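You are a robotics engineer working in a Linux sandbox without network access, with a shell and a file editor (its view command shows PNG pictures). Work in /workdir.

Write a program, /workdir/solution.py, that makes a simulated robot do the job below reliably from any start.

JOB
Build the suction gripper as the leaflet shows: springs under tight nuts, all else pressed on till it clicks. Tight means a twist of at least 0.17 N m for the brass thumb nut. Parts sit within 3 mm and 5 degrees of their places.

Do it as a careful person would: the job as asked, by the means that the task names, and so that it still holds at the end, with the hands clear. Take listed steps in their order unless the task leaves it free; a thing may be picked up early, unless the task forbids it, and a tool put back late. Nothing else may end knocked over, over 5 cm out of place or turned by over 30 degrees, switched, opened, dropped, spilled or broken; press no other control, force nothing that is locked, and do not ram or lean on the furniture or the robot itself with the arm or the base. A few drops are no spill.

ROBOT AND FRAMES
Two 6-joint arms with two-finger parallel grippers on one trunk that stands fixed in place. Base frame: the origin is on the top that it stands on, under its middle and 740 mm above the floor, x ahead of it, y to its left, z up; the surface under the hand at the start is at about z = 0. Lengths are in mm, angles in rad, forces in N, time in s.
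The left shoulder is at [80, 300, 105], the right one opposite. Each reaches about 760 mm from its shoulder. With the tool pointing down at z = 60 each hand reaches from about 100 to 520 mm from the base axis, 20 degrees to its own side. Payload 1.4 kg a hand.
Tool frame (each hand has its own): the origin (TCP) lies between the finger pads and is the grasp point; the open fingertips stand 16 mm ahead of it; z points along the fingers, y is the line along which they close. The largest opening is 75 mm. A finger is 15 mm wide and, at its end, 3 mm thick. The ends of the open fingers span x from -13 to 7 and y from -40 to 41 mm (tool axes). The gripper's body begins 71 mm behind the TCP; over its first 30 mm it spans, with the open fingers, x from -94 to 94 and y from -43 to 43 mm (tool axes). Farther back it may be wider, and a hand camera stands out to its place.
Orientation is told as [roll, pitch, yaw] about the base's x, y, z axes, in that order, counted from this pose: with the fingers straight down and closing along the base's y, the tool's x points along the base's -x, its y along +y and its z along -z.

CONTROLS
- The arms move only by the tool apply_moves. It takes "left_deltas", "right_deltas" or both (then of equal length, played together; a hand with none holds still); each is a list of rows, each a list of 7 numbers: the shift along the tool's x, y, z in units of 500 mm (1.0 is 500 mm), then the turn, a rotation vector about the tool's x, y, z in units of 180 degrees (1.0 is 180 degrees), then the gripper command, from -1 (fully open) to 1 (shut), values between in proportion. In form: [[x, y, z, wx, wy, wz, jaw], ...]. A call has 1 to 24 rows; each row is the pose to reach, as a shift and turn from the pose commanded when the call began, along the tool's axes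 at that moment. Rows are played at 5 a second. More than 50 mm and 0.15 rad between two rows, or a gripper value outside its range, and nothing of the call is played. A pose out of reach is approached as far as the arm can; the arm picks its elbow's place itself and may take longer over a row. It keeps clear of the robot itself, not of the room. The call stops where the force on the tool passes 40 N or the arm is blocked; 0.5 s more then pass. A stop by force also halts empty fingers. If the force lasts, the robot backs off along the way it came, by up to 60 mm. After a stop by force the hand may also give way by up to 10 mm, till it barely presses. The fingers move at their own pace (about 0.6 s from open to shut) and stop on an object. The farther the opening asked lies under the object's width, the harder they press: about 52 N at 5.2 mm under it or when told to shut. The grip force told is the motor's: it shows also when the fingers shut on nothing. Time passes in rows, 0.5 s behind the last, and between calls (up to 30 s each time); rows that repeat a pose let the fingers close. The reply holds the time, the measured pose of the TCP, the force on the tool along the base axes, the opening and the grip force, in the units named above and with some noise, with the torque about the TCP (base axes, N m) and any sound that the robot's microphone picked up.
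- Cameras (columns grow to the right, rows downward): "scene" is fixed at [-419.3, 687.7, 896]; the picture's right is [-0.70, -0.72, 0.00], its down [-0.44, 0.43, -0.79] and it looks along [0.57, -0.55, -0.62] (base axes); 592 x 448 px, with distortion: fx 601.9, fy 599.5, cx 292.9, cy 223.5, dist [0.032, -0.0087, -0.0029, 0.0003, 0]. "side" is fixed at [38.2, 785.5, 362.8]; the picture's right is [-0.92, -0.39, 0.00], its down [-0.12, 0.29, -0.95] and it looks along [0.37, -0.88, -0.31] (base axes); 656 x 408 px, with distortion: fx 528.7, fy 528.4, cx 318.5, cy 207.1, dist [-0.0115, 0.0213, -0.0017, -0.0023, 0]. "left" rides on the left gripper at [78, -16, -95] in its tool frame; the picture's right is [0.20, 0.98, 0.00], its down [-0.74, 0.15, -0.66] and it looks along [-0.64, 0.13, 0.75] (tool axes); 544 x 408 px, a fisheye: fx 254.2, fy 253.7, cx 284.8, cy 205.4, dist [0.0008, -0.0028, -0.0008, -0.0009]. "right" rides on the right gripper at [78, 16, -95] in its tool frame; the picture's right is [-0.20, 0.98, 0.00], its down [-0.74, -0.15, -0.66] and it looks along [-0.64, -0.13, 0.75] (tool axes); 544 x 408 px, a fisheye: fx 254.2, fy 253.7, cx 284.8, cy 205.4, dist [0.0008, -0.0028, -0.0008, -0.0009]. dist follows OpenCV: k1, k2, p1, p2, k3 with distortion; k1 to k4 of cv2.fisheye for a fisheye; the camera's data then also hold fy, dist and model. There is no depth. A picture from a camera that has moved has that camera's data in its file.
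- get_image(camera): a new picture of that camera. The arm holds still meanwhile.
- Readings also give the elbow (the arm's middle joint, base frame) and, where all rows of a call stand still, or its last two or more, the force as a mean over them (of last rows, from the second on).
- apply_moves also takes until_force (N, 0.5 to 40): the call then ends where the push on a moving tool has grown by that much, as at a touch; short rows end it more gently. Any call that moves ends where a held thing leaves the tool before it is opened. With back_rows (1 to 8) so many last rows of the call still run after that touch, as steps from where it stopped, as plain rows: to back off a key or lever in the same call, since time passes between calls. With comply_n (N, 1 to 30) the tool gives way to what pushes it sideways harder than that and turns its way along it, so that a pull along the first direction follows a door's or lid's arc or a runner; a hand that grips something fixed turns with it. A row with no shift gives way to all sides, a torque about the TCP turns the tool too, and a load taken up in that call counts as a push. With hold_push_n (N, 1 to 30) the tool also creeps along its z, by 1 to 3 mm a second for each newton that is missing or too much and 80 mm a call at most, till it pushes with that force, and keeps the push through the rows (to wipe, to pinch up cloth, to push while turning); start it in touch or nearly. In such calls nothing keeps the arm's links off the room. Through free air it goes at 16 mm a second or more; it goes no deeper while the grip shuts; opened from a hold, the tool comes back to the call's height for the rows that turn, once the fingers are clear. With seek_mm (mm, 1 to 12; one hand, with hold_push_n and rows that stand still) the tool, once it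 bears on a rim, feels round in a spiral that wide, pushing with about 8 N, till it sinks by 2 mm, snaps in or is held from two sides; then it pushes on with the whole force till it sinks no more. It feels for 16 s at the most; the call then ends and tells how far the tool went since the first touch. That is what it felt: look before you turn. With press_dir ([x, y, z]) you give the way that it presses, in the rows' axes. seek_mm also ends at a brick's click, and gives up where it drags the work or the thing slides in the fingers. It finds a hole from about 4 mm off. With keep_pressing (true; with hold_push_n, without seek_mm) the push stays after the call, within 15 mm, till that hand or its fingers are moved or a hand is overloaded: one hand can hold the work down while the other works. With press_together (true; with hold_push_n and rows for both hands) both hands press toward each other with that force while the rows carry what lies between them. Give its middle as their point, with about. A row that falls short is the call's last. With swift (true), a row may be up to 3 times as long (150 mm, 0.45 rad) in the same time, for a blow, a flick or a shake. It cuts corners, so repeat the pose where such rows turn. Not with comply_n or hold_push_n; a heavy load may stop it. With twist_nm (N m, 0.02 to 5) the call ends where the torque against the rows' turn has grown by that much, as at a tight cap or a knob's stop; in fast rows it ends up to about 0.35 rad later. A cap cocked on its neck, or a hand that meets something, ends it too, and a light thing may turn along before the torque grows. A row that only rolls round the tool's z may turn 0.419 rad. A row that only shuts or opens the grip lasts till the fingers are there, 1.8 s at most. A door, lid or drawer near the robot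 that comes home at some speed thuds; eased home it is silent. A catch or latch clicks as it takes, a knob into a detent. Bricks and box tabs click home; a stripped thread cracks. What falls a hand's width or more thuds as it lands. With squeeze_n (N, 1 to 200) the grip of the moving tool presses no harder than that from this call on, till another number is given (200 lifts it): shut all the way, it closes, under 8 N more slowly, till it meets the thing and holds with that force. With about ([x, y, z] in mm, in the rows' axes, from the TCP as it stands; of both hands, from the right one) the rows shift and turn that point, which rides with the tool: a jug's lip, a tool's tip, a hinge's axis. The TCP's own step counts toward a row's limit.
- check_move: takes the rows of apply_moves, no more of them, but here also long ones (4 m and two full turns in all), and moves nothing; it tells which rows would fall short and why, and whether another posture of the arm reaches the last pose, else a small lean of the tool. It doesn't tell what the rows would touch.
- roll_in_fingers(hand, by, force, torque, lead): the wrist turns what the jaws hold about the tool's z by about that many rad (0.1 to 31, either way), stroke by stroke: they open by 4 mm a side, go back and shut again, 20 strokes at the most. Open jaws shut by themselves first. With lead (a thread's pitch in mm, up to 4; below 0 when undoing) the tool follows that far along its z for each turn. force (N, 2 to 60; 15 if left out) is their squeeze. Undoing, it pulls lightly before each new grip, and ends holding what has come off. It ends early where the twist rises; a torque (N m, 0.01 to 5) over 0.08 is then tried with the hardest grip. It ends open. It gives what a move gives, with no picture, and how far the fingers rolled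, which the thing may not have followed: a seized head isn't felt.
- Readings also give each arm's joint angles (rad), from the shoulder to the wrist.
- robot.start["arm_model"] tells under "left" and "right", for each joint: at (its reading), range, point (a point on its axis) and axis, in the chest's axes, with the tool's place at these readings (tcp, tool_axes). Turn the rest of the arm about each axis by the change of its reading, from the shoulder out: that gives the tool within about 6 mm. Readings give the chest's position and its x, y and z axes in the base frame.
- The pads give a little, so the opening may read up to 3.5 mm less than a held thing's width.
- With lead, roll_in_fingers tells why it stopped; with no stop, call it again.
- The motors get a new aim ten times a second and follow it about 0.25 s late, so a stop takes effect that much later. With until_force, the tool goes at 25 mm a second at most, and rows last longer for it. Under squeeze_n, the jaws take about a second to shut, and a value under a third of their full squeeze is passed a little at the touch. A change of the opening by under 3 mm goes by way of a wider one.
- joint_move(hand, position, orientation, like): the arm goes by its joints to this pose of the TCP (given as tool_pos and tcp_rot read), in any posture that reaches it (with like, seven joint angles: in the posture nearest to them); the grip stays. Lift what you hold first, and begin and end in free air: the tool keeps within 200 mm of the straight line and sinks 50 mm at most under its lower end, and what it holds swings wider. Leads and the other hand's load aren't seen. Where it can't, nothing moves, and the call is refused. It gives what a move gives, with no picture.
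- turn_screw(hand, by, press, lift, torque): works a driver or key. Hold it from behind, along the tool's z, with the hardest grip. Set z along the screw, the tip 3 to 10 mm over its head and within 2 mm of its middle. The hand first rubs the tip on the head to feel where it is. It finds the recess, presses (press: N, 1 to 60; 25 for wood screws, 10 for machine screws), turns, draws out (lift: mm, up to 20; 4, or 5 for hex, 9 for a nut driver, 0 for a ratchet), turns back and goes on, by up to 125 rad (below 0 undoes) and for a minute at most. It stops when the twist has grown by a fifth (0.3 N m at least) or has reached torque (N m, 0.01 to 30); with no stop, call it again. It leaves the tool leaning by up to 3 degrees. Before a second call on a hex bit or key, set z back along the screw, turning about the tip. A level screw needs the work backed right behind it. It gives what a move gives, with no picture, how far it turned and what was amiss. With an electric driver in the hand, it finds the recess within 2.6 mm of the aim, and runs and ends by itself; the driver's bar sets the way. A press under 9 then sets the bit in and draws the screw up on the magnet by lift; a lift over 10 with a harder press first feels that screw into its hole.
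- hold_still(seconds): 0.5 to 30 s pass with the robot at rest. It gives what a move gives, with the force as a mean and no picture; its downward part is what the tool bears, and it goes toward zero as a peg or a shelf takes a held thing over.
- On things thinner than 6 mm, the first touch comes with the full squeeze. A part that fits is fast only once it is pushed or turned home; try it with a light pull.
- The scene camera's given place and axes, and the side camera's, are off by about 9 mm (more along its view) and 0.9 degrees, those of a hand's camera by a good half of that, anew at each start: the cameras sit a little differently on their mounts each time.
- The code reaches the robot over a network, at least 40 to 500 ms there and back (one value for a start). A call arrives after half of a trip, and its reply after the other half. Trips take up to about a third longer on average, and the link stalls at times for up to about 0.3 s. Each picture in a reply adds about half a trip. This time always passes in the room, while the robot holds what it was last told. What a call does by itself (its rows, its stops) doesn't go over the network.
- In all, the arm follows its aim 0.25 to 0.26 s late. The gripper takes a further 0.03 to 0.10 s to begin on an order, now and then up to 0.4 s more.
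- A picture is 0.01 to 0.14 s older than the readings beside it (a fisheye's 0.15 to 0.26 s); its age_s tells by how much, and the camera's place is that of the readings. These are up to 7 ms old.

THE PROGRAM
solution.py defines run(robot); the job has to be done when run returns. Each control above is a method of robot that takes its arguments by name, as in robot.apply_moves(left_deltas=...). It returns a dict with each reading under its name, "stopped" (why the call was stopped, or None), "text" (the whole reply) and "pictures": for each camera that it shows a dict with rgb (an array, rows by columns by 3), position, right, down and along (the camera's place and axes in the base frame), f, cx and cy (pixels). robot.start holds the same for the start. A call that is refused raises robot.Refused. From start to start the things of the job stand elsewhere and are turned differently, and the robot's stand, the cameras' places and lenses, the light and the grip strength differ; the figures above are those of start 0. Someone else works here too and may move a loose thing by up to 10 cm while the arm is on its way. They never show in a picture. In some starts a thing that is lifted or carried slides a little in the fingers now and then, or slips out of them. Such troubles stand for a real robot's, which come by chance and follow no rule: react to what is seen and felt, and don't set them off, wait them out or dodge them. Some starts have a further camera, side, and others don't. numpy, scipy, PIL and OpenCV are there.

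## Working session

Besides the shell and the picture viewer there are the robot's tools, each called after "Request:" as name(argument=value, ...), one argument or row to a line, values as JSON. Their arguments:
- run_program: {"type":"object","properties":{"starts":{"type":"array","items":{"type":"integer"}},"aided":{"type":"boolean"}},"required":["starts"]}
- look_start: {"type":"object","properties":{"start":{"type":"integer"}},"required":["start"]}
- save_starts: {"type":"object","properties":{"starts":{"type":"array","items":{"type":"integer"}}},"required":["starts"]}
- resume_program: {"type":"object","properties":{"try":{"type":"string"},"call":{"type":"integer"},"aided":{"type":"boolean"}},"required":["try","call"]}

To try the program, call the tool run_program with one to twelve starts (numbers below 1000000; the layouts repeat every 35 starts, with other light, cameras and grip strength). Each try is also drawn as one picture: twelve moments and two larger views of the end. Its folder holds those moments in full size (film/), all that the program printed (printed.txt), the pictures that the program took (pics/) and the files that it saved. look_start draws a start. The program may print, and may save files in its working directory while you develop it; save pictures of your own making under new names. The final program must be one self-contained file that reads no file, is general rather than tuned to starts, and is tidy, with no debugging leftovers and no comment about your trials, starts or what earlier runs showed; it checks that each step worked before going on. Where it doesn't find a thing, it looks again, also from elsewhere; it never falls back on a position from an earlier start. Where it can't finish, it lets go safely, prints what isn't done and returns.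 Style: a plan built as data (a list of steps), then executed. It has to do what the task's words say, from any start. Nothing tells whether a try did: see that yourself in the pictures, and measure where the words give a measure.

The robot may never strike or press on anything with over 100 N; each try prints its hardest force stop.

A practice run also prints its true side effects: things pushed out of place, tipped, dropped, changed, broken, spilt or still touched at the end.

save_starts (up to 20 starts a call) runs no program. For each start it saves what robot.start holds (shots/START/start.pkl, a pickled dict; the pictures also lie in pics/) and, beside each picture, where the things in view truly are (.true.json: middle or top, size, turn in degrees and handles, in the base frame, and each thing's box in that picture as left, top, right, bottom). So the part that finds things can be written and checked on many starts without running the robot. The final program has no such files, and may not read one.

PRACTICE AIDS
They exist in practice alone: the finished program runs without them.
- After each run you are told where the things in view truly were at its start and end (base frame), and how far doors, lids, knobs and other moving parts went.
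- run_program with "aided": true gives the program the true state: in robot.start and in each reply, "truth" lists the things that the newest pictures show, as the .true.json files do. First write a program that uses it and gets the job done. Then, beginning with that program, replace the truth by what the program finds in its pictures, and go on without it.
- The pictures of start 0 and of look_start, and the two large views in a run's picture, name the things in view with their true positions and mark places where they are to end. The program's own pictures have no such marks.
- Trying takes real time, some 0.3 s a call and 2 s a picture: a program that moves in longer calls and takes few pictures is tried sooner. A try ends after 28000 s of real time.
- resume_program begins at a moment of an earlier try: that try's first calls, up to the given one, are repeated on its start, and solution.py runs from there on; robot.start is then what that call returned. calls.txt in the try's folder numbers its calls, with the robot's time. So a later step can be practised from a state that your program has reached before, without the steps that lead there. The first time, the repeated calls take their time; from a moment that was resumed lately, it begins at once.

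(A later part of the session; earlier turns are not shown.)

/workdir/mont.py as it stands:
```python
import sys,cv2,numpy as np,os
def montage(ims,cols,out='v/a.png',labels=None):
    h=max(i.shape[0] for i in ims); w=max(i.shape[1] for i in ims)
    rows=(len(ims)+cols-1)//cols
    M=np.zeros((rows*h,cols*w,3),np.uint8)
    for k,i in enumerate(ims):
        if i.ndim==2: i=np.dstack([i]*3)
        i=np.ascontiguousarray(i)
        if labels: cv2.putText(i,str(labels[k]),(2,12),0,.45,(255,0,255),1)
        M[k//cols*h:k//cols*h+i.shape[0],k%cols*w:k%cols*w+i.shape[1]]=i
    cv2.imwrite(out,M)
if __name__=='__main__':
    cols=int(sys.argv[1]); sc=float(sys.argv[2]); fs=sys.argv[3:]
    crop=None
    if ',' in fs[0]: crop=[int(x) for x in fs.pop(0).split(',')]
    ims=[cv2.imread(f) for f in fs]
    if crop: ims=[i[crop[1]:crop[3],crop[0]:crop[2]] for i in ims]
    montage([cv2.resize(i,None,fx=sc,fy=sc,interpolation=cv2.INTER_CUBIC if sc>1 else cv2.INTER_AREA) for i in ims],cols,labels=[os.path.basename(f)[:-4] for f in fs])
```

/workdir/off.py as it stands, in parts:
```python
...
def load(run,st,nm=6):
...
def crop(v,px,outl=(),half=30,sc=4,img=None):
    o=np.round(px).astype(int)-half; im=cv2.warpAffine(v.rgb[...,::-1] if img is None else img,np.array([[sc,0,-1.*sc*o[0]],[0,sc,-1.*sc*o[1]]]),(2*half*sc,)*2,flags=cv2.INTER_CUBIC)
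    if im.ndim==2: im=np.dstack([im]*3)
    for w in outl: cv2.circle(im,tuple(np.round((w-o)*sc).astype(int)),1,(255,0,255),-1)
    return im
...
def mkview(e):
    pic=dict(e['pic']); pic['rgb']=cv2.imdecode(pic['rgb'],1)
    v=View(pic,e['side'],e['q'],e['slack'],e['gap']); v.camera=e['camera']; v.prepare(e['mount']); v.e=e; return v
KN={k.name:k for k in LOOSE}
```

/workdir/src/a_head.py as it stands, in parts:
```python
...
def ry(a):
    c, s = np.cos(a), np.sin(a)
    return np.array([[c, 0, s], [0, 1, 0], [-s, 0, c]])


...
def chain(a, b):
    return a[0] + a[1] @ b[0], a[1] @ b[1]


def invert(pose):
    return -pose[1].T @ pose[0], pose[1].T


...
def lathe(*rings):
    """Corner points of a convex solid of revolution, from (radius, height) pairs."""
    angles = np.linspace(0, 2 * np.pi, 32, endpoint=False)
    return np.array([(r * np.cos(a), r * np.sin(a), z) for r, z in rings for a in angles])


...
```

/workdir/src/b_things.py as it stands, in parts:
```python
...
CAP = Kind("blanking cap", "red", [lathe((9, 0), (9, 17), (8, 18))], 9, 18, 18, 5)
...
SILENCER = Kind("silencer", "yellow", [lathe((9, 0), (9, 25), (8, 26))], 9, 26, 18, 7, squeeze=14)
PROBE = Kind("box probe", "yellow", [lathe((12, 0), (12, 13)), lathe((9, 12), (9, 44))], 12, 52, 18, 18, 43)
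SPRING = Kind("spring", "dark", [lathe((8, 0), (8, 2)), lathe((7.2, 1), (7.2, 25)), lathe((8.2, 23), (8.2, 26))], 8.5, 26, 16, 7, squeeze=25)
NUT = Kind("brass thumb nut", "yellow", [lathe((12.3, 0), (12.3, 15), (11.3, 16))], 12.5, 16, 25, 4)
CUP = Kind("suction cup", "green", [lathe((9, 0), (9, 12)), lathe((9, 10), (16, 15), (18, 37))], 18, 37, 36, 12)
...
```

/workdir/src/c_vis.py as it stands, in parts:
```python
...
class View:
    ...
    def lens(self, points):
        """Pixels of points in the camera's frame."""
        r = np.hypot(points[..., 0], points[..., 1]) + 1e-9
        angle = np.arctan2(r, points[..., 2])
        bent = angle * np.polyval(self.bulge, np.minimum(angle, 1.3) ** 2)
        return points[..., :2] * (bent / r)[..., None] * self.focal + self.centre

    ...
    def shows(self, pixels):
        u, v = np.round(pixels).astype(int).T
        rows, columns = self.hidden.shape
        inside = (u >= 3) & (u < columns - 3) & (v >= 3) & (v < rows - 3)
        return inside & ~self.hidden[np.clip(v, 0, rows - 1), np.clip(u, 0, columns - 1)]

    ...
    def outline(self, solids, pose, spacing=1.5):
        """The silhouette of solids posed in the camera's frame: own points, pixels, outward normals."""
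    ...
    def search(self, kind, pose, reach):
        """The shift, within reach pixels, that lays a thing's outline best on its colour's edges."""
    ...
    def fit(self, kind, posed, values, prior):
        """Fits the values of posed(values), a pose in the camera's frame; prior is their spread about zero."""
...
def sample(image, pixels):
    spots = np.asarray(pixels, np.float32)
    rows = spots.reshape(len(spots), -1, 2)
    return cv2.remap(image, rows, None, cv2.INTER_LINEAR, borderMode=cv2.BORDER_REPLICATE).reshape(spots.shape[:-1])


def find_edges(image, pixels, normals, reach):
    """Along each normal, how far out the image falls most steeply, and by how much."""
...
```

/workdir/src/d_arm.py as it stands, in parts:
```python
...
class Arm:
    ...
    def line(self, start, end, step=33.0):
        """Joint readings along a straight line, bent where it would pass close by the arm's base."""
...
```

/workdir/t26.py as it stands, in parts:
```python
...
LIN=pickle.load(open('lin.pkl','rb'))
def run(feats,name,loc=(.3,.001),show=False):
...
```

```bash
cd /workdir && cat > t27.py <<'EOF'
from t26 import *
run([play,lag],'play lag',show=True)
run([play],'play')
for A in LIN:
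    if (A['st'],A['side']) not in((6,1),(9,-1)): continue
    print(A['st'],A['side'],A['zero']*57)
    for v,r in zip(A['V'],A['res']):
        J=v['J'][:,20:26]; dq=np.linalg.solve(J.T@J/.25**2+np.eye(6)/.005**2,J.T@r/.25**2)
        h=v['hist'][-1]
        print('%3d %-7s %d'%(v['n'],v['tag'],len(r)//2),v['q'].round(1),'lag',((h['aim']-h['q'])*1000).round().astype(int),'dq',(dq*1000).round().astype(int),'tip',(v['Jt']@dq).round(1),'%.2f'%(r-J@dq).std())
EOF
timeout 550 python3 t27.py
```

```text
1 1 16 0.46 [  -0.5   -1.6    0.4   -0.3    0.2   -1.5 -339.5  -20.8  -52.8    1.8 -155.     4.8]
1 -1 27 0.78 [  -1.1   -1.9   -0.2   -1.5   -2.2   -0.2 -143.1  -11.   -17.3    5.6  -21.4  -39. ]
10 1 9 0.83 [ -4.1  -0.9   2.1   0.9  -2.6  -4.2 267.7   5.7 -98.7 -62.1 -13.5 -26.8]
10 -1 55 0.68 [  -1.5    0.8    1.2   -0.3   -2.1    0.  -132.8 -119.1  -72.  -118.5  -51.6  -53.7]
2 1 28 0.57 [  -1.    -0.2   -0.3    0.5   -1.9   -1.7 -232.4  -48.   -14.2  -89.6  -90.1    9.8]
2 -1 24 0.59 [  -1.    -4.3    0.9    0.7   -1.    -0.4 -219.7  121.5   -7.9 -193.7 -127.8 -122.7]
3 1 32 0.60 [  -1.    -2.    -0.5   -1.5   -0.1   -0.3 -287.    22.   -18.4   22.8 -186.9  -63.5]
3 -1 26 0.70 [ -1.7   0.4   0.5  -0.1  -2.2  -0.4 -88.7 -36.1 -24.3 -18.2  22.7 -65.2]
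4 1 6 0.23 [ -2.5   0.7   1.5   0.2  -1.9  -0.5 -66.3 -73.3 -20.6 -18.5 -37.8 -31.3]
4 -1 55 0.85 [  -3.2   -1.1    2.    -0.5   -0.1    2.   -57.2   20.  -101.5 -190.6 -134.2 -325.7]
6 1 37 0.89 [  -0.6   -1.9    0.2   -1.9    1.    -1.7 -156.5  -48.6  -42.3 -111.4 -228.9  -20.1]
6 -1 21 0.71 [  -2.5   -0.9   -0.2   -1.5   -4.3    0.4   -1.3  -34.3  -43.2  -30.5  214.2 -127.9]
8 1 7 0.47 [  -1.7   -2.3    0.4   -2.7   -4.1   -2.8 -212.3   33.5   55.2  127.1   32.2  -70.7]
8 -1 31 0.55 [  -2.6   -0.3   -1.1   -2.4   -0.3   -1.1 -141.   -39.8   14.3   17.1 -106.2    1.6]
9 1 18 0.60 [  -1.6    0.2    0.1   -6.2   -1.9   -0.3 -169.7 -126.4 -118.9   65.4  -13.8 -169.6]
9 -1 17 1.75 [  -1.4    5.7    4.8    0.9    0.4   -2.1 -294.3 -220.  -127.1  -52.  -156.8   69. ]
play lag rms 0.775 -2logev 2478
play rms 0.874 -2logev 3139
6 1 [ 0.03  0.13 -0.11  2.8   0.85 -0.17]
  1 survey  6 [ 0.5  0.5  1.   1.4  1.6 -0. ] lag [  3  23 -27   0  -6 -11] dq [ 1  2 -3  0  0 -1] tip [ 0.2 -0.7 -0.2] 0.18
  2 survey  4 [ 1.   0.5  1.   1.5  1.5 -0. ] lag [  6  18  -6   7   6 -10] dq [ 0 -3  0  2 -5  1] tip [-1.1  0.1  0.8] 0.22
  3 survey  3 [ 1.1 -0.2  1.8  1.5  1.6 -0. ] lag [17 -6 17 -3 18 -8] dq [ 0  1 -2  0  0  0] tip [ 0.3 -0.4  0.2] 0.13
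  4 survey  4 [ 0.1 -0.2  1.8  1.5  1.6 -0. ] lag [ -2  12 -12 -22  11  16] dq [-1 -1  0  1 -1  0] tip [-0.4  0.   0.2] 0.08
 19 survey  8 [ 0.8  0.4  1.2  1.4  1.5 -1.1] lag [  2  15  -7 -22  16 -14] dq [-4 -1  2 -4 -5  0] tip [ 0.7  0.2 -0.3] 0.23
 20 survey  6 [ 0.9  0.6  0.9  1.5  1.5 -0.3] lag [  7  19  -7  12 -13  18] dq [-4  0  0  3 -4 -3] tip [0.4 1.4 0.1] 0.22
 21 survey  5 [0.6 0.3 1.3 1.5 1.5 0. ] lag [ -7 -26  19   4 -15  10] dq [ 0 -2  0  1  0 -1] tip [-0.2  0.2  0.5] 0.21
 22 survey  6 [0.6 0.6 0.9 1.5 1.5 0.4] lag [  0  33 -33  12 -11  21] dq [-3  2 -2  6 -3 -3] tip [-0.5  1.3 -0.3] 0.27
 23 survey  8 [0.7 0.4 1.2 1.4 1.5 1.1] lag [ 10 -29  21 -21 -13  18] dq [-3  2 -4  2 -2 -1] tip [1.  0.2 0.4] 0.21
 38 inspect 6 [ 0.7  0.4  1.3  1.4  1.5 -0.8] lag [ -2  29 -33  32   1 -12] dq [ 1 -1  1 -3 -1  0] tip [ 0.2 -0.7 -0.1] 0.17
 42 dab     5 [0.7 0.4 1.4 1.2 1.5 0. ] lag [ -2 -32   9 -12  -8   8] dq [ 4 -3  2  0 -1  1] tip [-1.5 -0.9  0.4] 0.17
 43 inspect 7 [0.7 0.4 1.2 1.4 1.5 0. ] lag [ 2 19 -8 10  0  2] dq [-1  0 -1  0  1  1] tip [0.6 0.2 0.3] 0.13
 47 dab     6 [0.8 0.4 1.3 1.1 1.5 0. ] lag [  7 -35   8 -13  -8  -5] dq [ 0 -4  5 -2 -2 -1] tip [-0.6  0.3  0.1] 0.18
 48 inspect 5 [0.8 0.5 1.1 1.3 1.5 0. ] lag [ -4  26 -18  18   1 -10] dq [-1 -1 -2 -1 -2  0] tip [ 0.5 -0.6  1.2] 0.13
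 54 pick    3 [ 0.1 -0.4  2.3  0.9  1.5  0. ] lag [  3  12   0  -3 -10  10] dq [-3 -1  1  3 -1  1] tip [-1.   0.4 -0.2] 0.09
 57 dab     3 [0.8 0.6 0.9 1.3 1.5 0. ] lag [  1 -31   1 -13  -8  10] dq [-2 -1  4  1 -5 -3] tip [-0.8  1.  -0.9] 0.24
 58 inspect 3 [0.8 0.7 0.8 1.3 1.5 0. ] lag [ -3  19  -3  14   2 -11] dq [-1 -2 -1 -2 -4 -2] tip [ 0.3 -0.5  1.3] 0.17
 62 dab     4 [0.6 0.1 1.6 1.3 1.5 0. ] lag [ -6 -23  16 -22  -9   3] dq [-1  0 -1  1 -1  1] tip [ 0.1 -0.   0.4] 0.14
 63 inspect 3 [0.6 0.1 1.6 1.3 1.5 0. ] lag [ -4  12 -12  20   1 -12] dq [-2 -1  1  1  0  2] tip [-0.2  0.6 -0.1] 0.17
 67 dab     5 [0.5 0.4 1.3 1.3 1.5 0. ] lag [  1 -29   9 -16  -9   2] dq [-1 -1  1  0 -2  0] tip [-0.4  0.   0. ] 0.11
 68 inspect 6 [0.5 0.4 1.2 1.3 1.5 0. ] lag [ -4  20 -20  23   1 -12] dq [ 0  1 -2  0 -3 -2] tip [ 0.2 -0.5  0.2] 0.20
 76 dab     4 [1.  0.5 1.1 1.3 1.5 0. ] lag [  3 -35  15 -21 -17 -15] dq [-1  0  0  0  0 -1] tip [0.4 0.3 0.1] 0.10
 77 inspect 3 [ 1.   0.4  1.1  1.4  1.3 -1.7] lag [  2 -25   2   3  13   2] dq [ 1  1 -1  1  3  2] tip [-0.1  0.1 -0. ] 0.17
 91 dab     4 [0.4 0.2 1.6 1.4 1.4 1. ] lag [  6 -23  14 -20  13 -14] dq [ 2  3 -3 -1  3  1] tip [ 0.8 -0.2 -0.3] 0.27
 92 inspect 4 [ 0.6  0.   1.7  1.4  1.3 -1.8] lag [ -1  16 -23  23   0  -6] dq [ 3  5 -3 -4  2  1] tip [ 1.3 -1.2 -0.7] 0.17
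 93 search  4 [ 0.5  0.4  1.2  1.5  1.5 -1.1] lag [ -3  20 -20  18  18  17] dq [ 4  4 -2 -1 -1  3] tip [-0.  -1.7 -1. ] 0.14
 94 search  5 [ 0.4  0.3  1.4  1.5  1.5 -0. ] lag [ -5 -24  11 -17  13  16] dq [ 4  2 -3 -1  1  2] tip [ 0.5 -1.5 -0.1] 0.16
 95 search  4 [0.4 0.4 1.2 1.5 1.5 1.1] lag [  7  23 -19  12   5  16] dq [ 0  1 -1  0  3 -1] tip [ 0.4  0.6 -0.4] 0.09
 97 search  5 [0.5 0.5 1.  1.5 1.5 0. ] lag [  2  25 -19 -14  -9 -15] dq [ 4  3 -3  1  5 -1] tip [ 0.2 -0.7 -0.4] 0.24
 98 search  5 [1.  0.5 1.  1.5 1.5 0. ] lag [  1   6   5 -22  -6   9] dq [ 4  5 -2 -3  3 -1] tip [-0.2 -1.6 -1.5] 0.28
 99 search  3 [ 1.2 -0.2  1.7  1.5  1.5  0. ] lag [17 -9 15  4 16  3] dq [11 -8  4  6  0  6] tip [-3.3  1.5  0.7] 0.50
100 search  5 [ 0.1 -0.2  1.8  1.5  1.6 -0. ] lag [ -8  24 -26 -13  11  -5] dq [ -7 -13   9  -2  -2  -7] tip [-1.9  1.3  0.2] 0.60
113 dab     4 [0.5 0.4 1.3 1.4 1.5 0. ] lag [  4 -31  17 -30   7  -8] dq [ 0  3 -1  0  2  4] tip [ 0.4  0.2 -0.8] 0.18
114 inspect 4 [0.5 0.4 1.3 1.3 1.5 0. ] lag [  2  32 -35  27   0   1] dq [ 3  4 -1  1  2  3] tip [-0.2 -0.5 -0.8] 0.20
136 dab     4 [0.6 0.1 1.6 1.3 1.5 0. ] lag [  3 -32  24 -25 -14 -18] dq [-4 -4  5  0 -1  6] tip [-0.8  1.3 -0.3] 0.45
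153 dab     4 [1.  0.6 0.9 1.5 1.5 0. ] lag [  1  18   2  -4 -13 -16] dq [ 3  1  3  2  9 -3] tip [-0.1  1.3 -1.3] 0.26
154 inspect 3 [1.  0.6 0.9 1.5 1.5 0. ] lag [ 1 22 -7  9  0  1] dq [ 1 -1 -2 -1  1 -2] tip [ 0.2 -0.5  0.7] 0.06
9 -1 [ 0.35  0.49 -0.82  4.38  1.86 -3.82]
  8 survey  4 [ 0.5  0.5  1.   1.5  1.6 -0. ] lag [ -1  15  -6  14  -8 -11] dq [ 3  2 -2  0  2 -1] tip [ 0.1  0.8 -0.2] 0.19
  9 survey  8 [1.  0.5 1.  1.5 1.6 0. ] lag [ -4  11 -10  14   4 -19] dq [ 2 -1 -1  2 -2 -3] tip [-0.9  0.2  0.8] 0.25
 14 survey  7 [0.9 0.6 0.8 1.5 1.5 1.2] lag [ -1  36 -47  55 -20   6] dq [-1  0 -2  2  0 -4] tip [ 0.3 -0.6  0.5] 0.27
 15 survey  4 [0.8 0.8 0.5 1.4 1.5 0.4] lag [-1 -7 26 81 21 -8] dq [ 1 -1  2  0  2  5] tip [-0.2  0.1  0. ] 0.29
 16 survey  6 [1.  0.5 0.9 1.5 1.5 0.1] lag [  3 -33  18 -19  22 -14] dq [ 0  1 -5 -3 -1 -4] tip [0.9 1.5 0.8] 0.14
 17 survey  4 [ 1.   0.8  0.5  1.4  1.5 -0.3] lag [ -7   5   7  -1  20 -11] dq [ 0  3  5  5 -2  0] tip [-1.5 -1.1 -2.9] 0.28
 18 survey  6 [ 0.9  0.6  0.9  1.4  1.5 -1. ] lag [ -5 -22  -1  -9  19 -14] dq [ 1  2  1 -3 -2  1] tip [-0.2  1.  -1. ] 0.17
 27 dab     4 [1.  0.6 1.1 1.2 1.5 0.1] lag [ -2 -36  15 -17 -12   6] dq [ 1  2  2  1  0 -2] tip [-0.8 -0.5 -1.2] 0.10
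 28 inspect 7 [1.  0.7 0.8 1.5 1.5 0.1] lag [ -2  22 -13  60   0  -6] dq [ 0  0 -4 -2  3 -2] tip [1.3 0.6 1.1] 0.16
 32 dab     6 [0.8 0.8 0.7 1.3 1.5 0.1] lag [  6 -25  16 -12 -15   7] dq [-2 -5 -7 -3  2 -1] tip [2.4 1.  4. ] 0.13
 47 dab     4 [0.8 0.6 1.  1.3 1.5 0.1] lag [  6 -40  25 -22 -15   9] dq [ 0  1  4 -1  1  0] tip [-0.3 -0.7 -1.3] 0.14
 48 inspect 6 [0.8 0.6 0.9 1.4 1.5 0.1] lag [ -4 -38 -15   5  -3 -10] dq [ 2  4  2  3  2 -1] tip [-0.8 -0.6 -2. ] 0.16
 49 pick    3 [1.2 0.2 1.7 0.9 1.5 0.1] lag [ 2 18  5 -9 -1  6] dq [ 2 -4  1  6  3  0] tip [-0.8 -1.5  1.1] 0.12
 52 dab     7 [0.7 0.5 1.1 1.3 1.5 0.1] lag [  2 -40  24 -25 -17   6] dq [-1  0  3  0  2  2] tip [ 0.  -1.1 -0.9] 0.13
 53 inspect 7 [0.7 0.5 1.1 1.3 1.5 0.1] lag [ -3  27 -22  24   3 -10] dq [ 1  0 -1  1  2  2] tip [-0.2 -0.   0.1] 0.11
 73 recover 3 [0.7 0.5 1.  1.5 1.6 1.9] lag [ -5  18 -19  39 -18 -10] dq [ 0  1 -2 -2 -1 -1] tip [0.3 0.9 0.2] 0.06
 78 recover 8 [0.7 0.5 1.  1.4 1.5 0.2] lag [ -3  26 -19  18   0  -9] dq [-3 -1  4 -2 -6  0] tip [-0.2 -0.3 -0.3] 0.22
```

```bash
cd /workdir && cat > t23.py <<'EOF'
from off import *
D=pickle.load(open('hand.pkl','rb')); ims=[];lab=[]; S={}
for d in D:
    k=KN[d['kind']]; g=d['over']['grip']
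    if d['tilt']>3: continue
    v=mkview(d['over']); p=d['true']-g[1][:,2]*k.height/2; back=invert(v.mount); R=g[1]
    fwd=np.cross((0,1,0),R[:,2])
    def posed(x): return chain(back,(p*(1,0,1)+fwd*x[0]+(0,x[1],0)+R[:,2]*x[2],ry(x[3])@R))
    f=v.fit(k,posed,(0,0,0,0),(5,.5,.01,1e-4)); f2=v.fit(k,posed,f.values,(5,.5,5,1e-4)); f3=v.fit(k,posed,f.values,(5,.5,.01,.3))
    S.setdefault(k.name,[]).append((f.values[0],f.values[1],f.support,f.visible,f2.values[2],np.degrees(f3.values[3])))
    if len(S[k.name]) in(2,5,7) :
        o=v.outline(k.solids,posed(f.values),3)[1]; ims.append(crop(v,o.mean(0),o,50,3))
for k,s in S.items(): print(k[:12].ljust(12),len(s),np.median(s,0),np.std(s,0),np.min(s,0)[2])
montage(ims,6)
EOF
timeout 300 python3 t23.py
```

```text
blanking cap 17 [ -0.68   0.01   0.74   0.45  -2.96 -11.12] [0.66 0.1  0.17 0.03 1.57 7.97] 0.5
vacuum eject 8 [ 0.17 -0.13  0.64  0.55 -2.01  0.76] [0.31 0.23 0.07 0.03 1.   1.81] 0.5576923076923077
silencer     8 [-0.44 -0.01  0.93  0.42 -0.53 -1.88] [0.39 0.12 0.11 0.03 0.58 1.34] 0.6190476190476191
box probe    8 [-0.4   0.11  0.79  0.45 -0.55 -2.15] [0.63 0.06 0.06 0.02 0.47 1.33] 0.7551020408163265
spring       31 [-1.19  0.    0.9   0.38 -0.1   0.98] [0.76 0.08 0.07 0.06 0.64 2.26] 0.6811594202898551
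brass thumb  31 [ 0.32 -0.04  0.49  0.56 -2.15 10.13] [0.78 0.15 0.13 0.03 1.47 4.5 ] 0.24561403508771928
suction cup  36 [-1.45  0.06  0.55  0.57  1.77 -0.95] [1.11 0.25 0.19 0.03 1.1  3.2 ] 0.05357142857142857
```

View /workdir/v/a.png

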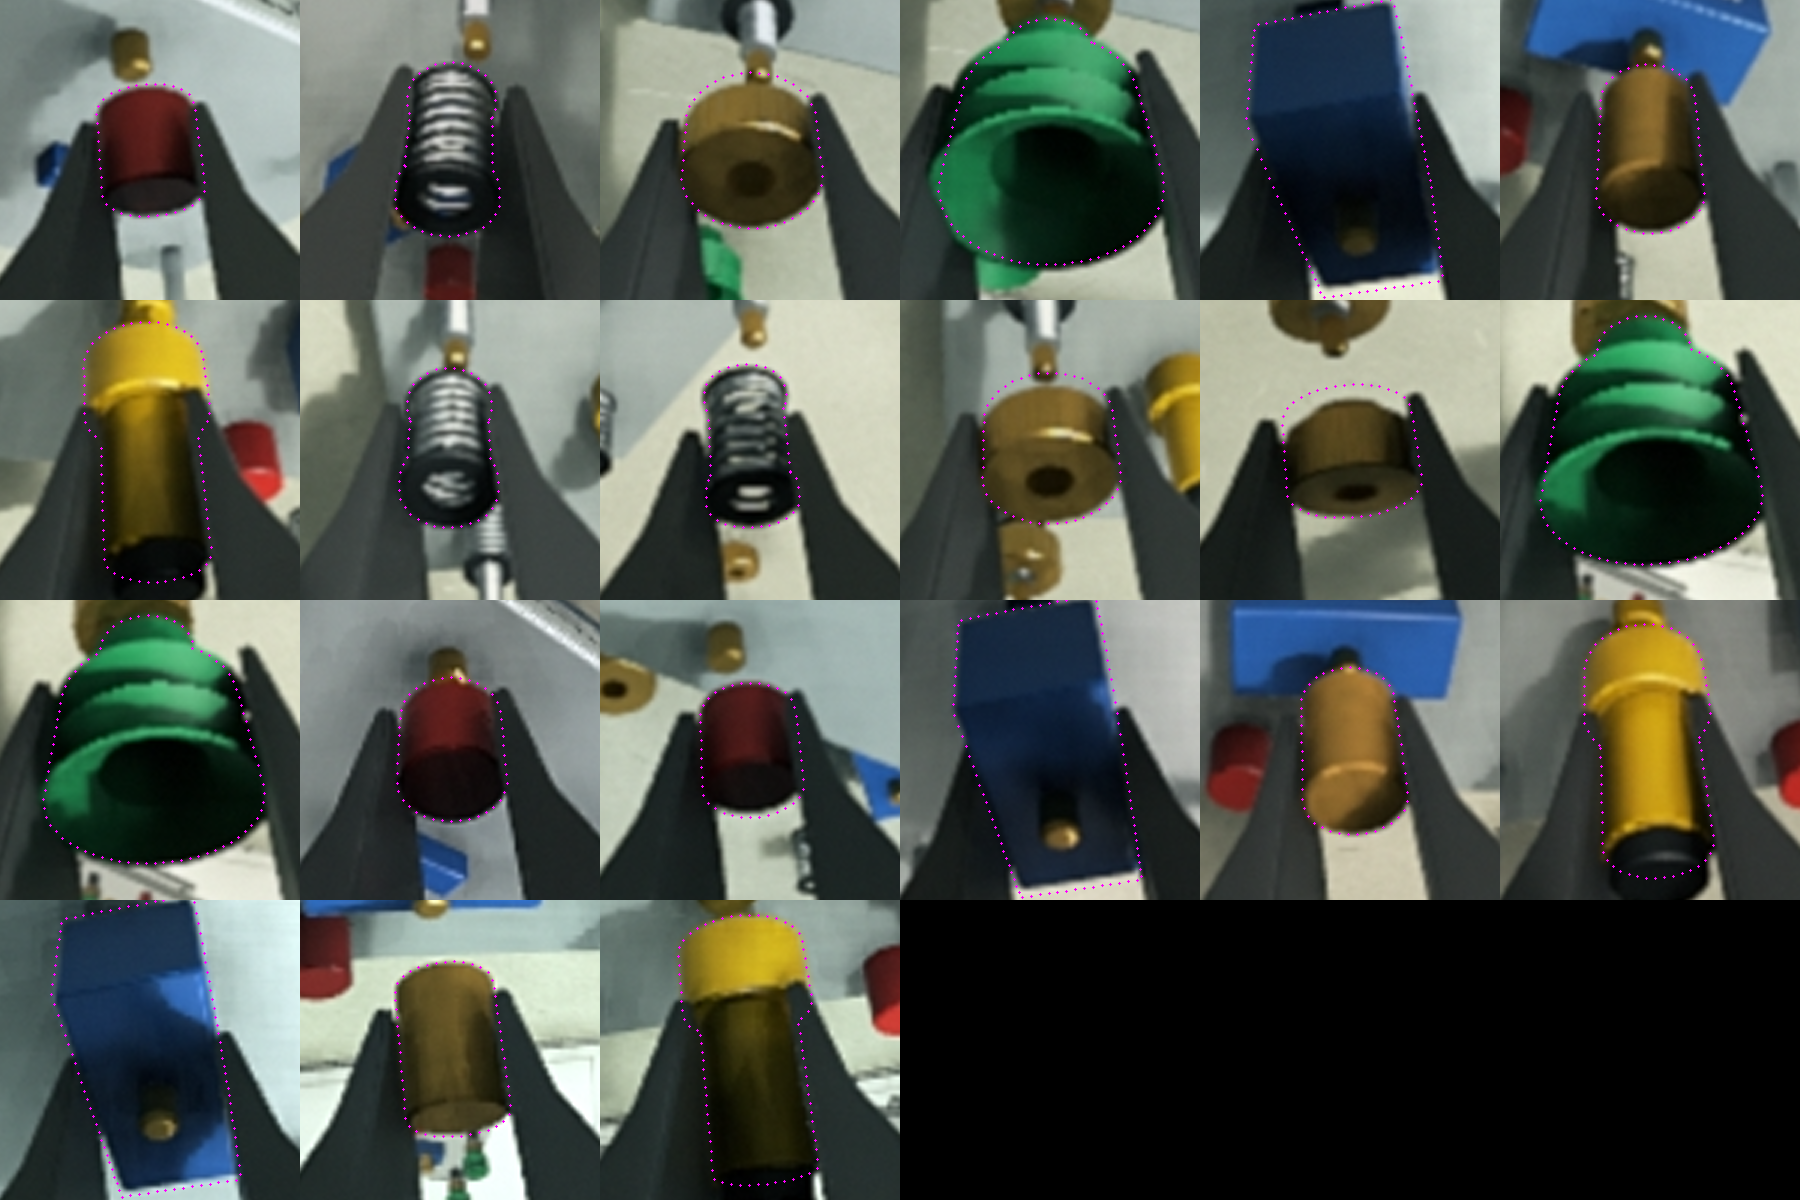

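```bash
cd /workdir && cat > t28.py <<'EOF'
from off import *
from dataclasses import replace
D=pickle.load(open('hand.pkl','rb')); ims=[]
def shade(v):
    m=cv2.GaussianBlur(v.balanced,(0,0),.7).min(2); m=cv2.morphologyEx(m,cv2.MORPH_OPEN,cv2.getStructuringElement(cv2.MORPH_ELLIPSE,(5,5)))
    v.maps['shade']=(-m,-.35*np.log(m+15))
# carve: for every (r,z) ring, the share of views in which some part of the ring lies on bright ground
for k in (CAP,SILENCER,PROBE,SPRING,NUT,CUP):
    rs=np.arange(2,21,.25); zs=np.arange(-4,56,.25); acc=[]
    for d in D:
        if d['kind']!=k.name or d['tilt']>2: continue
        g=d['over']['grip']; v=mkview(d['over']); shade(v); R=g[1]; p=(d['true']-R[:,2]*k.height/2)*(1,0,1); P,Q=chain(invert(v.mount),(p,R))
        m=-v.maps['shade'][0]; around=cv2.dilate(m,np.ones((9,9),np.uint8)); low=cv2.erode(m,np.ones((9,9),np.uint8))
        out=np.where(around-low>50,(m-low)/(around-low+1e-6),m>110).astype(np.float32)
        a=np.linspace(0,6.28,40); pts=np.stack(np.broadcast_arrays(rs[None,:,None]*np.cos(a),rs[None,:,None]*np.sin(a),zs[:,None,None]),-1)
        acc.append(sample(out,v.lens(pts@Q.T+P)).max(2))
    im=np.median(acc,0); edge=rs[(im<.5).sum(1)-1]
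    print(k.name,[(z,e) for z,e in zip(zs[::6].tolist(),edge[::6].tolist()) if e<20.5])
    im=cv2.resize((im[::-1]*255).astype(np.uint8),None,fx=3,fy=3); im=np.dstack([im]*3)
    for z in range(0,56,5): cv2.line(im,(0,int((56-z)*12)),(228,int((56-z)*12)),(0,0,255))
    for r in range(5,21,5): cv2.line(im,((r-2)*12,0),((r-2)*12,720),(0,0,255))
    ims.append(im)
montage(ims,6)
EOF
timeout 500 python3 t28.py | cut -c1-500
```

```text
blanking cap [(-4.0, 5.75), (-2.5, 6.75), (-1.0, 7.75), (0.5, 8.75), (2.0, 9.5), (3.5, 10.25), (5.0, 11.25), (6.5, 12.5), (8.0, 13.0), (9.5, 13.5), (11.0, 13.25), (12.5, 12.25), (14.0, 10.75), (15.5, 9.25), (17.0, 8.0), (18.5, 6.25), (20.0, 4.5), (21.5, 3.0)]
silencer [(-4.0, 6.75), (-2.5, 7.75), (-1.0, 8.25), (0.5, 9.0), (2.0, 9.25), (3.5, 10.0), (5.0, 10.75), (6.5, 11.75), (8.0, 12.5), (9.5, 13.25), (11.0, 13.75), (12.5, 14.0), (14.0, 14.5), (15.5, 14.75), (17.0, 15.0), (18.5, 14.5), (20.0, 13.5), (21.5, 11.5), (23.0, 10.0), (24.5, 8.25), (26.0, 6.75), (27.5, 4.75), (29.0, 2.75)]
box probe [(-4.0, 9.0), (-2.5, 10.0), (-1.0, 10.5), (0.5, 11.0), (2.0, 11.0), (3.5, 10.5), (5.0, 10.25), (6.5, 10.0), (8.0, 10.5), (9.5, 10.0), (11.0, 10.0), (12.5, 10.5), (14.0, 11.0), (15.5, 12.0), (17.0, 12.5), (18.5, 12.75), (20.0, 13.25), (21.5, 13.75), (23.0, 14.0), (24.5, 14.5), (26.0, 14.75), (27.5, 15.25), (29.0, 15.5), (30.5, 15.75), (32.0, 16.25), (33.5, 16.5), (35.0, 16.5), (36.5, 17.25), (38.0, 17.5), (39.5, 18.0), (41.0, 18.5), (42.5, 17.5), (44.0, 13.25), (45.5, 9.75), (47.0, 7.5)
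spring [(20.0, 2.25), (21.5, 2.5), (23.0, 4.25), (24.5, 6.0), (26.0, 3.75)]
brass thumb nut [(-4.0, 6.25), (-2.5, 7.0), (-1.0, 7.75), (0.5, 9.5), (2.0, 10.75), (3.5, 11.75), (5.0, 12.75), (6.5, 13.5), (8.0, 14.5), (9.5, 15.0), (11.0, 15.0), (12.5, 13.5), (14.0, 12.0), (15.5, 11.0), (17.0, 9.0), (18.5, 7.25), (20.0, 5.0), (21.5, 3.5), (23.0, 2.0)]
suction cup [(-4.0, 7.5), (-2.5, 8.5), (-1.0, 8.75), (0.5, 9.5), (2.0, 9.0), (3.5, 9.75), (5.0, 10.25), (6.5, 10.0), (8.0, 11.0), (9.5, 11.0), (11.0, 11.75), (12.5, 13.0), (14.0, 16.0), (15.5, 17.25), (17.0, 18.0), (18.5, 18.75), (20.0, 20.0), (21.5, 19.75), (35.0, 19.75), (36.5, 17.75), (38.0, 15.25), (39.5, 13.0), (41.0, 10.25), (42.5, 7.25), (44.0, 5.75), (45.5, 2.75)]
```

View /workdir/v/a.png

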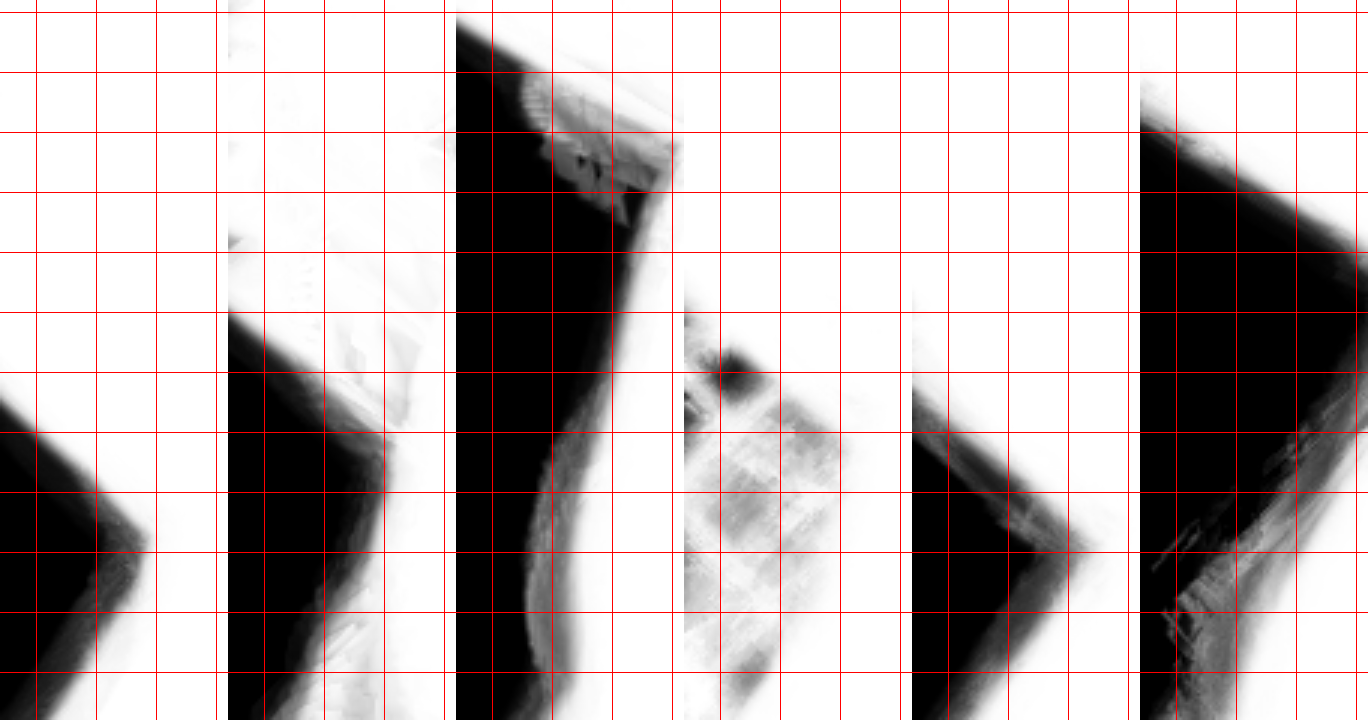

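```bash
cd /workdir && cat > t28.py <<'EOF'
from off import *
from dataclasses import replace
from scipy.optimize import minimize
D=pickle.load(open('hand.pkl','rb')); ims=[]
def shade(v):
    m=cv2.GaussianBlur(v.balanced,(0,0),.7).min(2); m=cv2.morphologyEx(m,cv2.MORPH_OPEN,cv2.getStructuringElement(cv2.MORPH_ELLIPSE,(5,5)))
    v.maps['shade']=(-m,-.35*np.log(m+15))
SH={CAP:(lambda a:[lathe((9-a[0],0),(9,1.01),(9,17),(9-a[1],18))],[.5,1]),
SILENCER:(lambda a:[lathe((9-a[0],0),(9,1.01),(9,25),(9-a[1],26))],[.5,1]),
PROBE:(lambda a:[lathe((12-a[0],0),(12,1),(12,13)),lathe((9,12),(9,a[1]),(a[2],52))],[.5,46,5]),
SPRING:(lambda a:[lathe((a[0],0),(a[0],2)),lathe((7.2,1),(7.2,25)),lathe((a[1],24),(a[1],26))],[8,8]),
NUT:(lambda a:[lathe((a[0],0),(a[0],5)),lathe((11.5,a[1]),(12.4,a[1]+1),(12.4,15),(12.4-a[2],16))],[8,3,1]),
CUP:(lambda a:[lathe((a[0],0),(a[0],14)),lathe((9,a[1]-5),(a[2],a[1]),(11,a[1]+4)),lathe((11,a[3]-5),(a[2],a[3]),(11,a[3]+4)),lathe((11,28),(a[4],a[5]))],[9,16,16,25,18,37.5])}
for k,(f,a0) in SH.items():
    W=[]
    for d in D:
        if d['kind']!=k.name or d['tilt']>2: continue
        g=d['over']['grip']; v=mkview(d['over']); shade(v); R=g[1]; p=(d['true']-R[:,2]*(k.height+(k is CUP))/2)*(1,0,1); W.append([v,p,R,0])
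    W=W[:24]; a=np.array(a0,float)
    for it in range(3):
        kk=replace(k,solids=f(a),colour='shade',coloured=99); S=[]
        for w in W:
            v,p,R,_=w; back=invert(v.mount); fwd=np.cross((0,1,0),R[:,2])
            def posed(x): return chain(back,(p+fwd*x[0]+(0,x[1],0)+R[:,2]*x[2],ry(x[3])@R))
            ft=v.fit(kk,posed,(0,0,0,0),(.7,.5,.5,.01)); w[3]=posed(ft.values)
            if it==2:
                f1=v.fit(kk,posed,ft.values,(5,.5,.01,1e-4));f2=v.fit(kk,posed,ft.values,(5,.5,5,1e-4)); f3=v.fit(kk,posed,ft.values,(5,.5,.01,.3))
                S.append((f1.values[0],f1.support,f2.values[2],np.degrees(f3.values[3])))
                if len(S) in(2,5,7): o=v.outline(kk.solids,posed(f1.values),3)[1]; ims.append(crop(v,o.mean(0),o,50,3))
        def cost(a):
            c=0; so=f(a)
            for v,_,_,pose in W:
                _,px,n=v.outline(so,pose,2.5); px=px-.35*n; s=v.shows(px); m,sh=find_edges(v.maps['shade'][0],px[s],n[s],3); c+=np.log1p((m/.6)**2).mean()
            return c/len(W)+.002*((a-a0)**2).sum()
        if it<2: a=minimize(cost,a,method='Powell',options=dict(maxfev=70,xtol=.05),bounds=[(x-3,x+3) for x in a]).x
    print(k.name,a,np.median(S,0),np.std(S,0),np.min(S,0)[1],flush=True)
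montage(ims,6)
EOF
timeout 560 python3 t28.py | cut -c1-500
```

```text
blanking cap [0.47 1.33] [-0.61  0.85 -0.25 -0.59] [0.49 0.1  0.51 1.92] 0.6410256410256411
silencer [0.83 1.1 ] [-0.73  0.56 -0.41 -1.23] [0.49 0.16 0.39 1.73] 0.3404255319148936
box probe [ 1.51 48.77  5.53] [-0.02  0.68  0.51  1.25] [0.76 0.08 0.53 0.86] 0.5507246376811594
spring [8.24 8.11] [-1.04  0.87 -0.48 -0.25] [0.78 0.08 0.56 2.15] 0.7105263157894737
brass thumb nut [7.95 2.79 0.88] [-0.35  0.88 -0.1   0.46] [0.85 0.16 0.62 1.35] 0.5
suction cup [ 9.61 13.42 17.04 24.9  18.36 37.38] [-0.12  0.68 -0.23  2.74] [0.83 0.12 0.79 1.14] 0.46808510638297873
```

View /workdir/v/a.png

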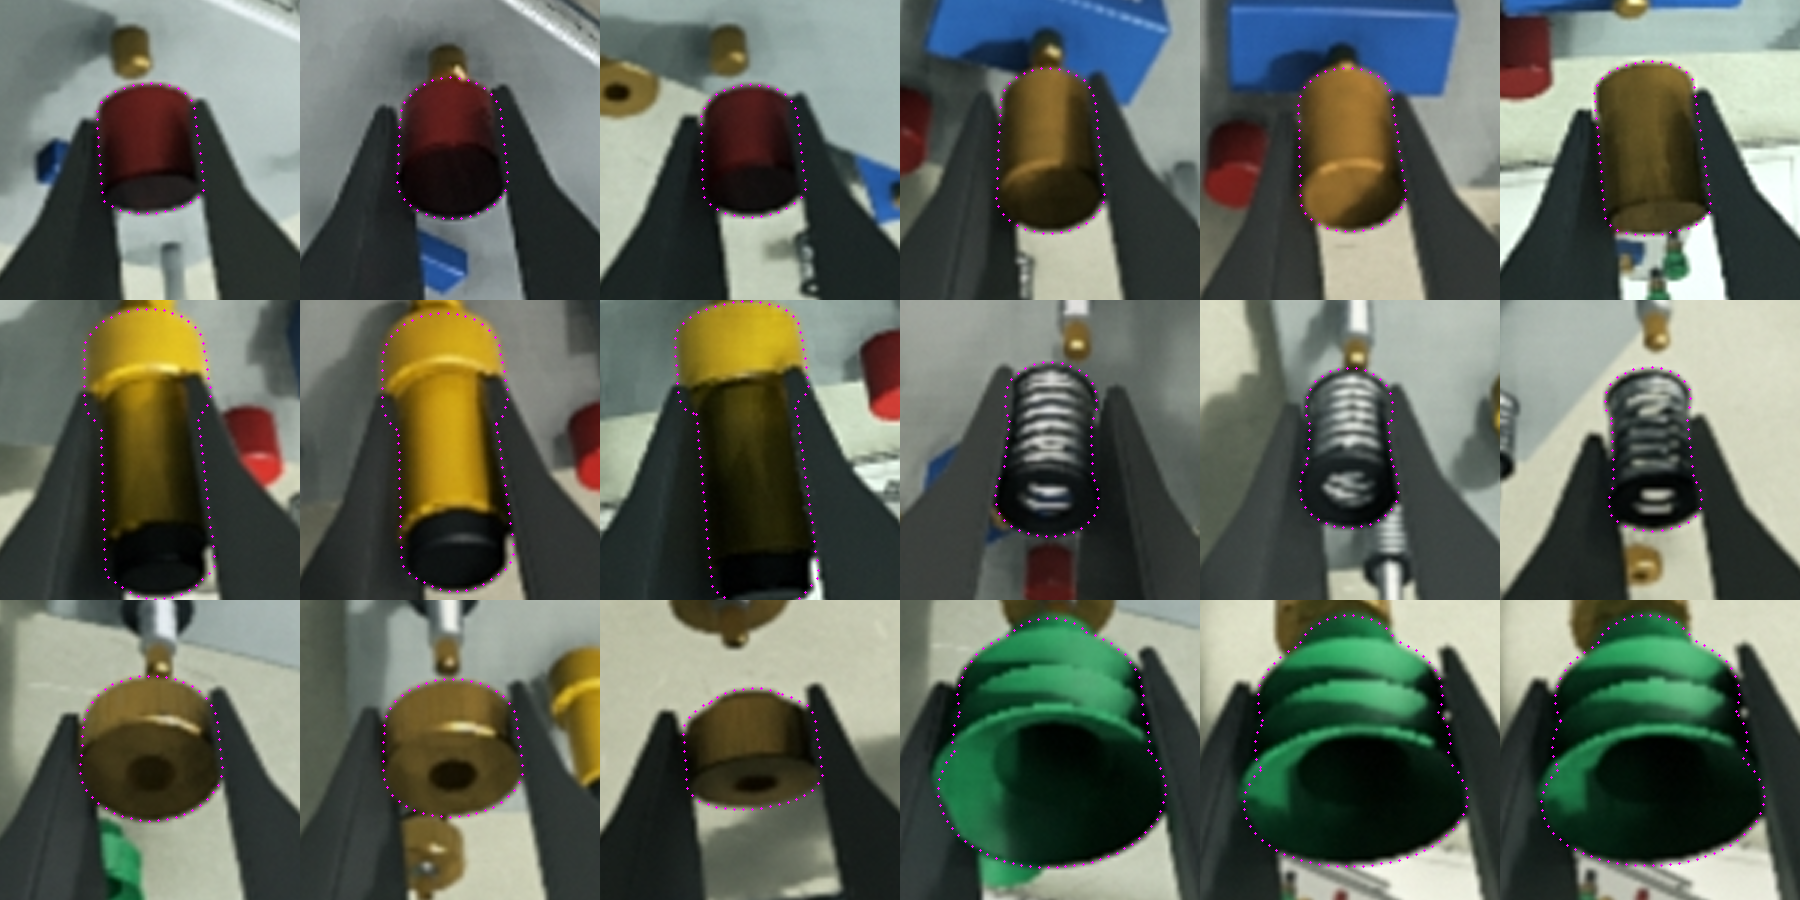

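```bash
cd /workdir && cat > st3.py <<'EOF'
import sys,glob,re,numpy as np
f=lambda s:np.array([float(x) for x in s.replace(',',' ').split()])
I={}
for d in sorted(glob.glob(f'runs/{sys.argv[1]}*')):
    o=[]
    for l in open(d+'/out.txt'):
        if l.startswith('>> pick'): h=[]
        if l.startswith('push'):
            if '2.2)' in l: h=[]
            h.append('%.0f'%f(re.search(r'off \[(.*?)\]',l)[1])[2])
        if l.startswith('inspect'):
            if 'spring' in l or 'nut' in l: o.append('>'.join(h))
            s=[float(x) for x in re.findall(r'float64\((.*?)\)',l)] or [0,0]; I.setdefault(l[8:14],[]).append((np.hypot(*f(re.search(r'array\(\[(.*?)\]',l)[1])),*s))
    print(d[9:],' '.join(o))
for k,v in I.items(): print(k,np.percentile(v,[0,20,50,90,100],axis=0).T.round(2).tolist())
EOF
python3 st3.py 025; grep -B14 'report the fingers closed to 0.0 mm on the spring' runs/025_start4/out.txt | cut -c1-130;  grep -B14 'report the left arm was stopped: a pose' runs/025_start6/out.txt | grep carry; grep -m1 -o "would meet.*" runs/025_start6/out.txt; python3 - <<'EOF'
import pickle,numpy as np,glob
for d in sorted(glob.glob('/workdir/runs/025*')):
    E=pickle.load(open(d+'/views.pkl','rb'))
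    if d.endswith('t8') or d.endswith('t9'):
        seen=set()
        for n,e in enumerate(E):
            for t in e['truth']:
                if t['tilt']>30 and (t['name'],t['tilt']) not in seen: seen.add((t['name'],t['tilt'])); print(d[-6:],n,t['name'],t['centre'],t['tilt'])
EOF
```

```text
start1 45>44>43>43>43 44>34 46>37 45>35 19>12 19>19>19>19>19 18>17>7
start10 44>44>44>44>44 47>43>37 44>43>43>35 46>39 18>18>17>17>17 21>18>18>12 18>15>15>15>15
start2 44>35 42>27 51>38 44>36 18>17>6 17>17>6 18>7 17>6
start3 44>44>34 45>31 45>36 44>35 18>18>18>18>18 17>17>17>17>6 18>17>15>15>15
start4 47>39 45>35 46>36 45>40 19>17>16>16>16 18>18>18>11
start6 44>34 43>42>42>26 43>34 44>34 17>17>16>16>17 16>15>15>15>15 20>15>15>15>15
start8 45>44>37 44>37 44>37 48>40 18>10 19>13 21>10 16>5
start9 43>42>31 43>43>42>42>31 41>28 44>39
blanki [[0.14, 0.16, 0.32, 1.75, 4.84], [0.82, 0.88, 0.9, 0.95, 0.95], [1.0, 1.0, 1.0, 1.0, 1.0]]
vacuum [[0.02, 0.42, 0.76, 2.21, 4.93], [0.86, 0.89, 0.91, 0.96, 0.97], [1.0, 1.0, 1.0, 1.0, 1.0]]
box pr [[0.05, 0.23, 0.54, 2.22, 4.34], [0.89, 0.91, 0.94, 0.95, 0.96], [1.0, 1.0, 1.0, 1.0, 1.0]]
spring [[0.44, 1.02, 1.49, 2.91, 7.51], [0.51, 0.59, 0.66, 0.72, 0.82], [1.0, 1.0, 1.0, 1.0, 1.0]]
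brass  [[0.16, 0.46, 1.18, 3.28, 4.02], [0.52, 0.62, 0.68, 0.78, 0.82], [1.0, 1.0, 1.0, 1.0, 1.0]]
suctio [[0.36, 0.81, 1.59, 3.26, 7.13], [0.27, 0.4, 0.46, 0.58, 0.62], [1.0, 1.0, 1.0, 1.0, 1.0]]
silenc [[0.16, 0.31, 0.61, 3.24, 5.49], [0.99, 1.0, 1.0, 1.0, 1.0], [1.0, 1.0, 1.0, 1.0, 1.0]]
   follow6 r 582.4 p [ 288.3 -167.6  146.4] lag [ -6  18 -20  17   0 -14] F [-1.9 -1.2 -1.4] M [0.02, -0.05, -0.04] gap 30.8 0.0  
look 75 inspect 6 [0.77 0.29 0.24]
inspect spring (array([ 0.41, -1.13]), np.float64(0.5970149253731343), np.float64(1.0)) true-est [-0.14  0.02  0.  ] tilt 0 yaw 10
DONE spring at (-45, 85) on the plate {'snap': 5} 0
>> do spring at (45, 85) on the plate 1 584s cpu 14
carry right spring [ 419.89 -157.33    0.  ] cost 2.2 lean -0.00 27 [ 384.05 -164.8    50.  ] True
>> pick 585s cpu 15
   follow14 r 587.3 p [ 420.1 -158.1   85.3] lag [  7 -16   9 -17  15  14] F [ 2.1  1.3 -0.3] M [0.03, 0.04, 0.03] gap 26.5 0.1  
look 76 pick 4 [-0.1  -0.18 -0.03]
   follow3 r 588.7 p [ 422.3 -157.2   47.7] lag [  7  21  16 -22  18  13] F [0.2 0.  1.2] M [0.0, 0.04, 0.01] gap 26.5 0.1  
   follow4 r 590.1 p [ 422.5 -157.3   25.1] lag [  1  27  11 -18  16  14] F [0.3 0.  2.3] M [0.02, 0.06, 0.03] gap 26.5 0.0  
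   follow2 r 591.1 p [ 422.9 -157.3   24.6] lag [ 1 27 -2 -1 17 13] F [-1.  -0.3  0.3] M [0.01, 0.01, 0.03] gap 26.5 0.1  
look 77 pick 1 [ 0.07  0.13 -0.17]
   set_op5 r 593.8 p [ 421.9 -157.5   24.3] lag [ 0 27 -3  1 17 12] F [-0.6  0.6  1. ] M [0.02, 0.01, 0.01] gap 0.0 1.3  
>> report the fingers closed to 0.0 mm on the spring 594s cpu 15
carry left brass thumb nut [193.3  435.04  -0.  ] cost 0.1 lean 0.20 45 [293.  -34.9  76. ] True
carry left brass thumb nut [195.48 431.63  -0.  ] cost 0.1 lean 0.20 45 [293.  -34.9  76. ] True
would meet the robot's body; short by 7.0 mm and 0.017 rad)"]
start9 78 brass thumb nut [288.0, 1.0, 63.0] 90
start9 158 suction cup [464.0, -53.0, 17.0] 90
```

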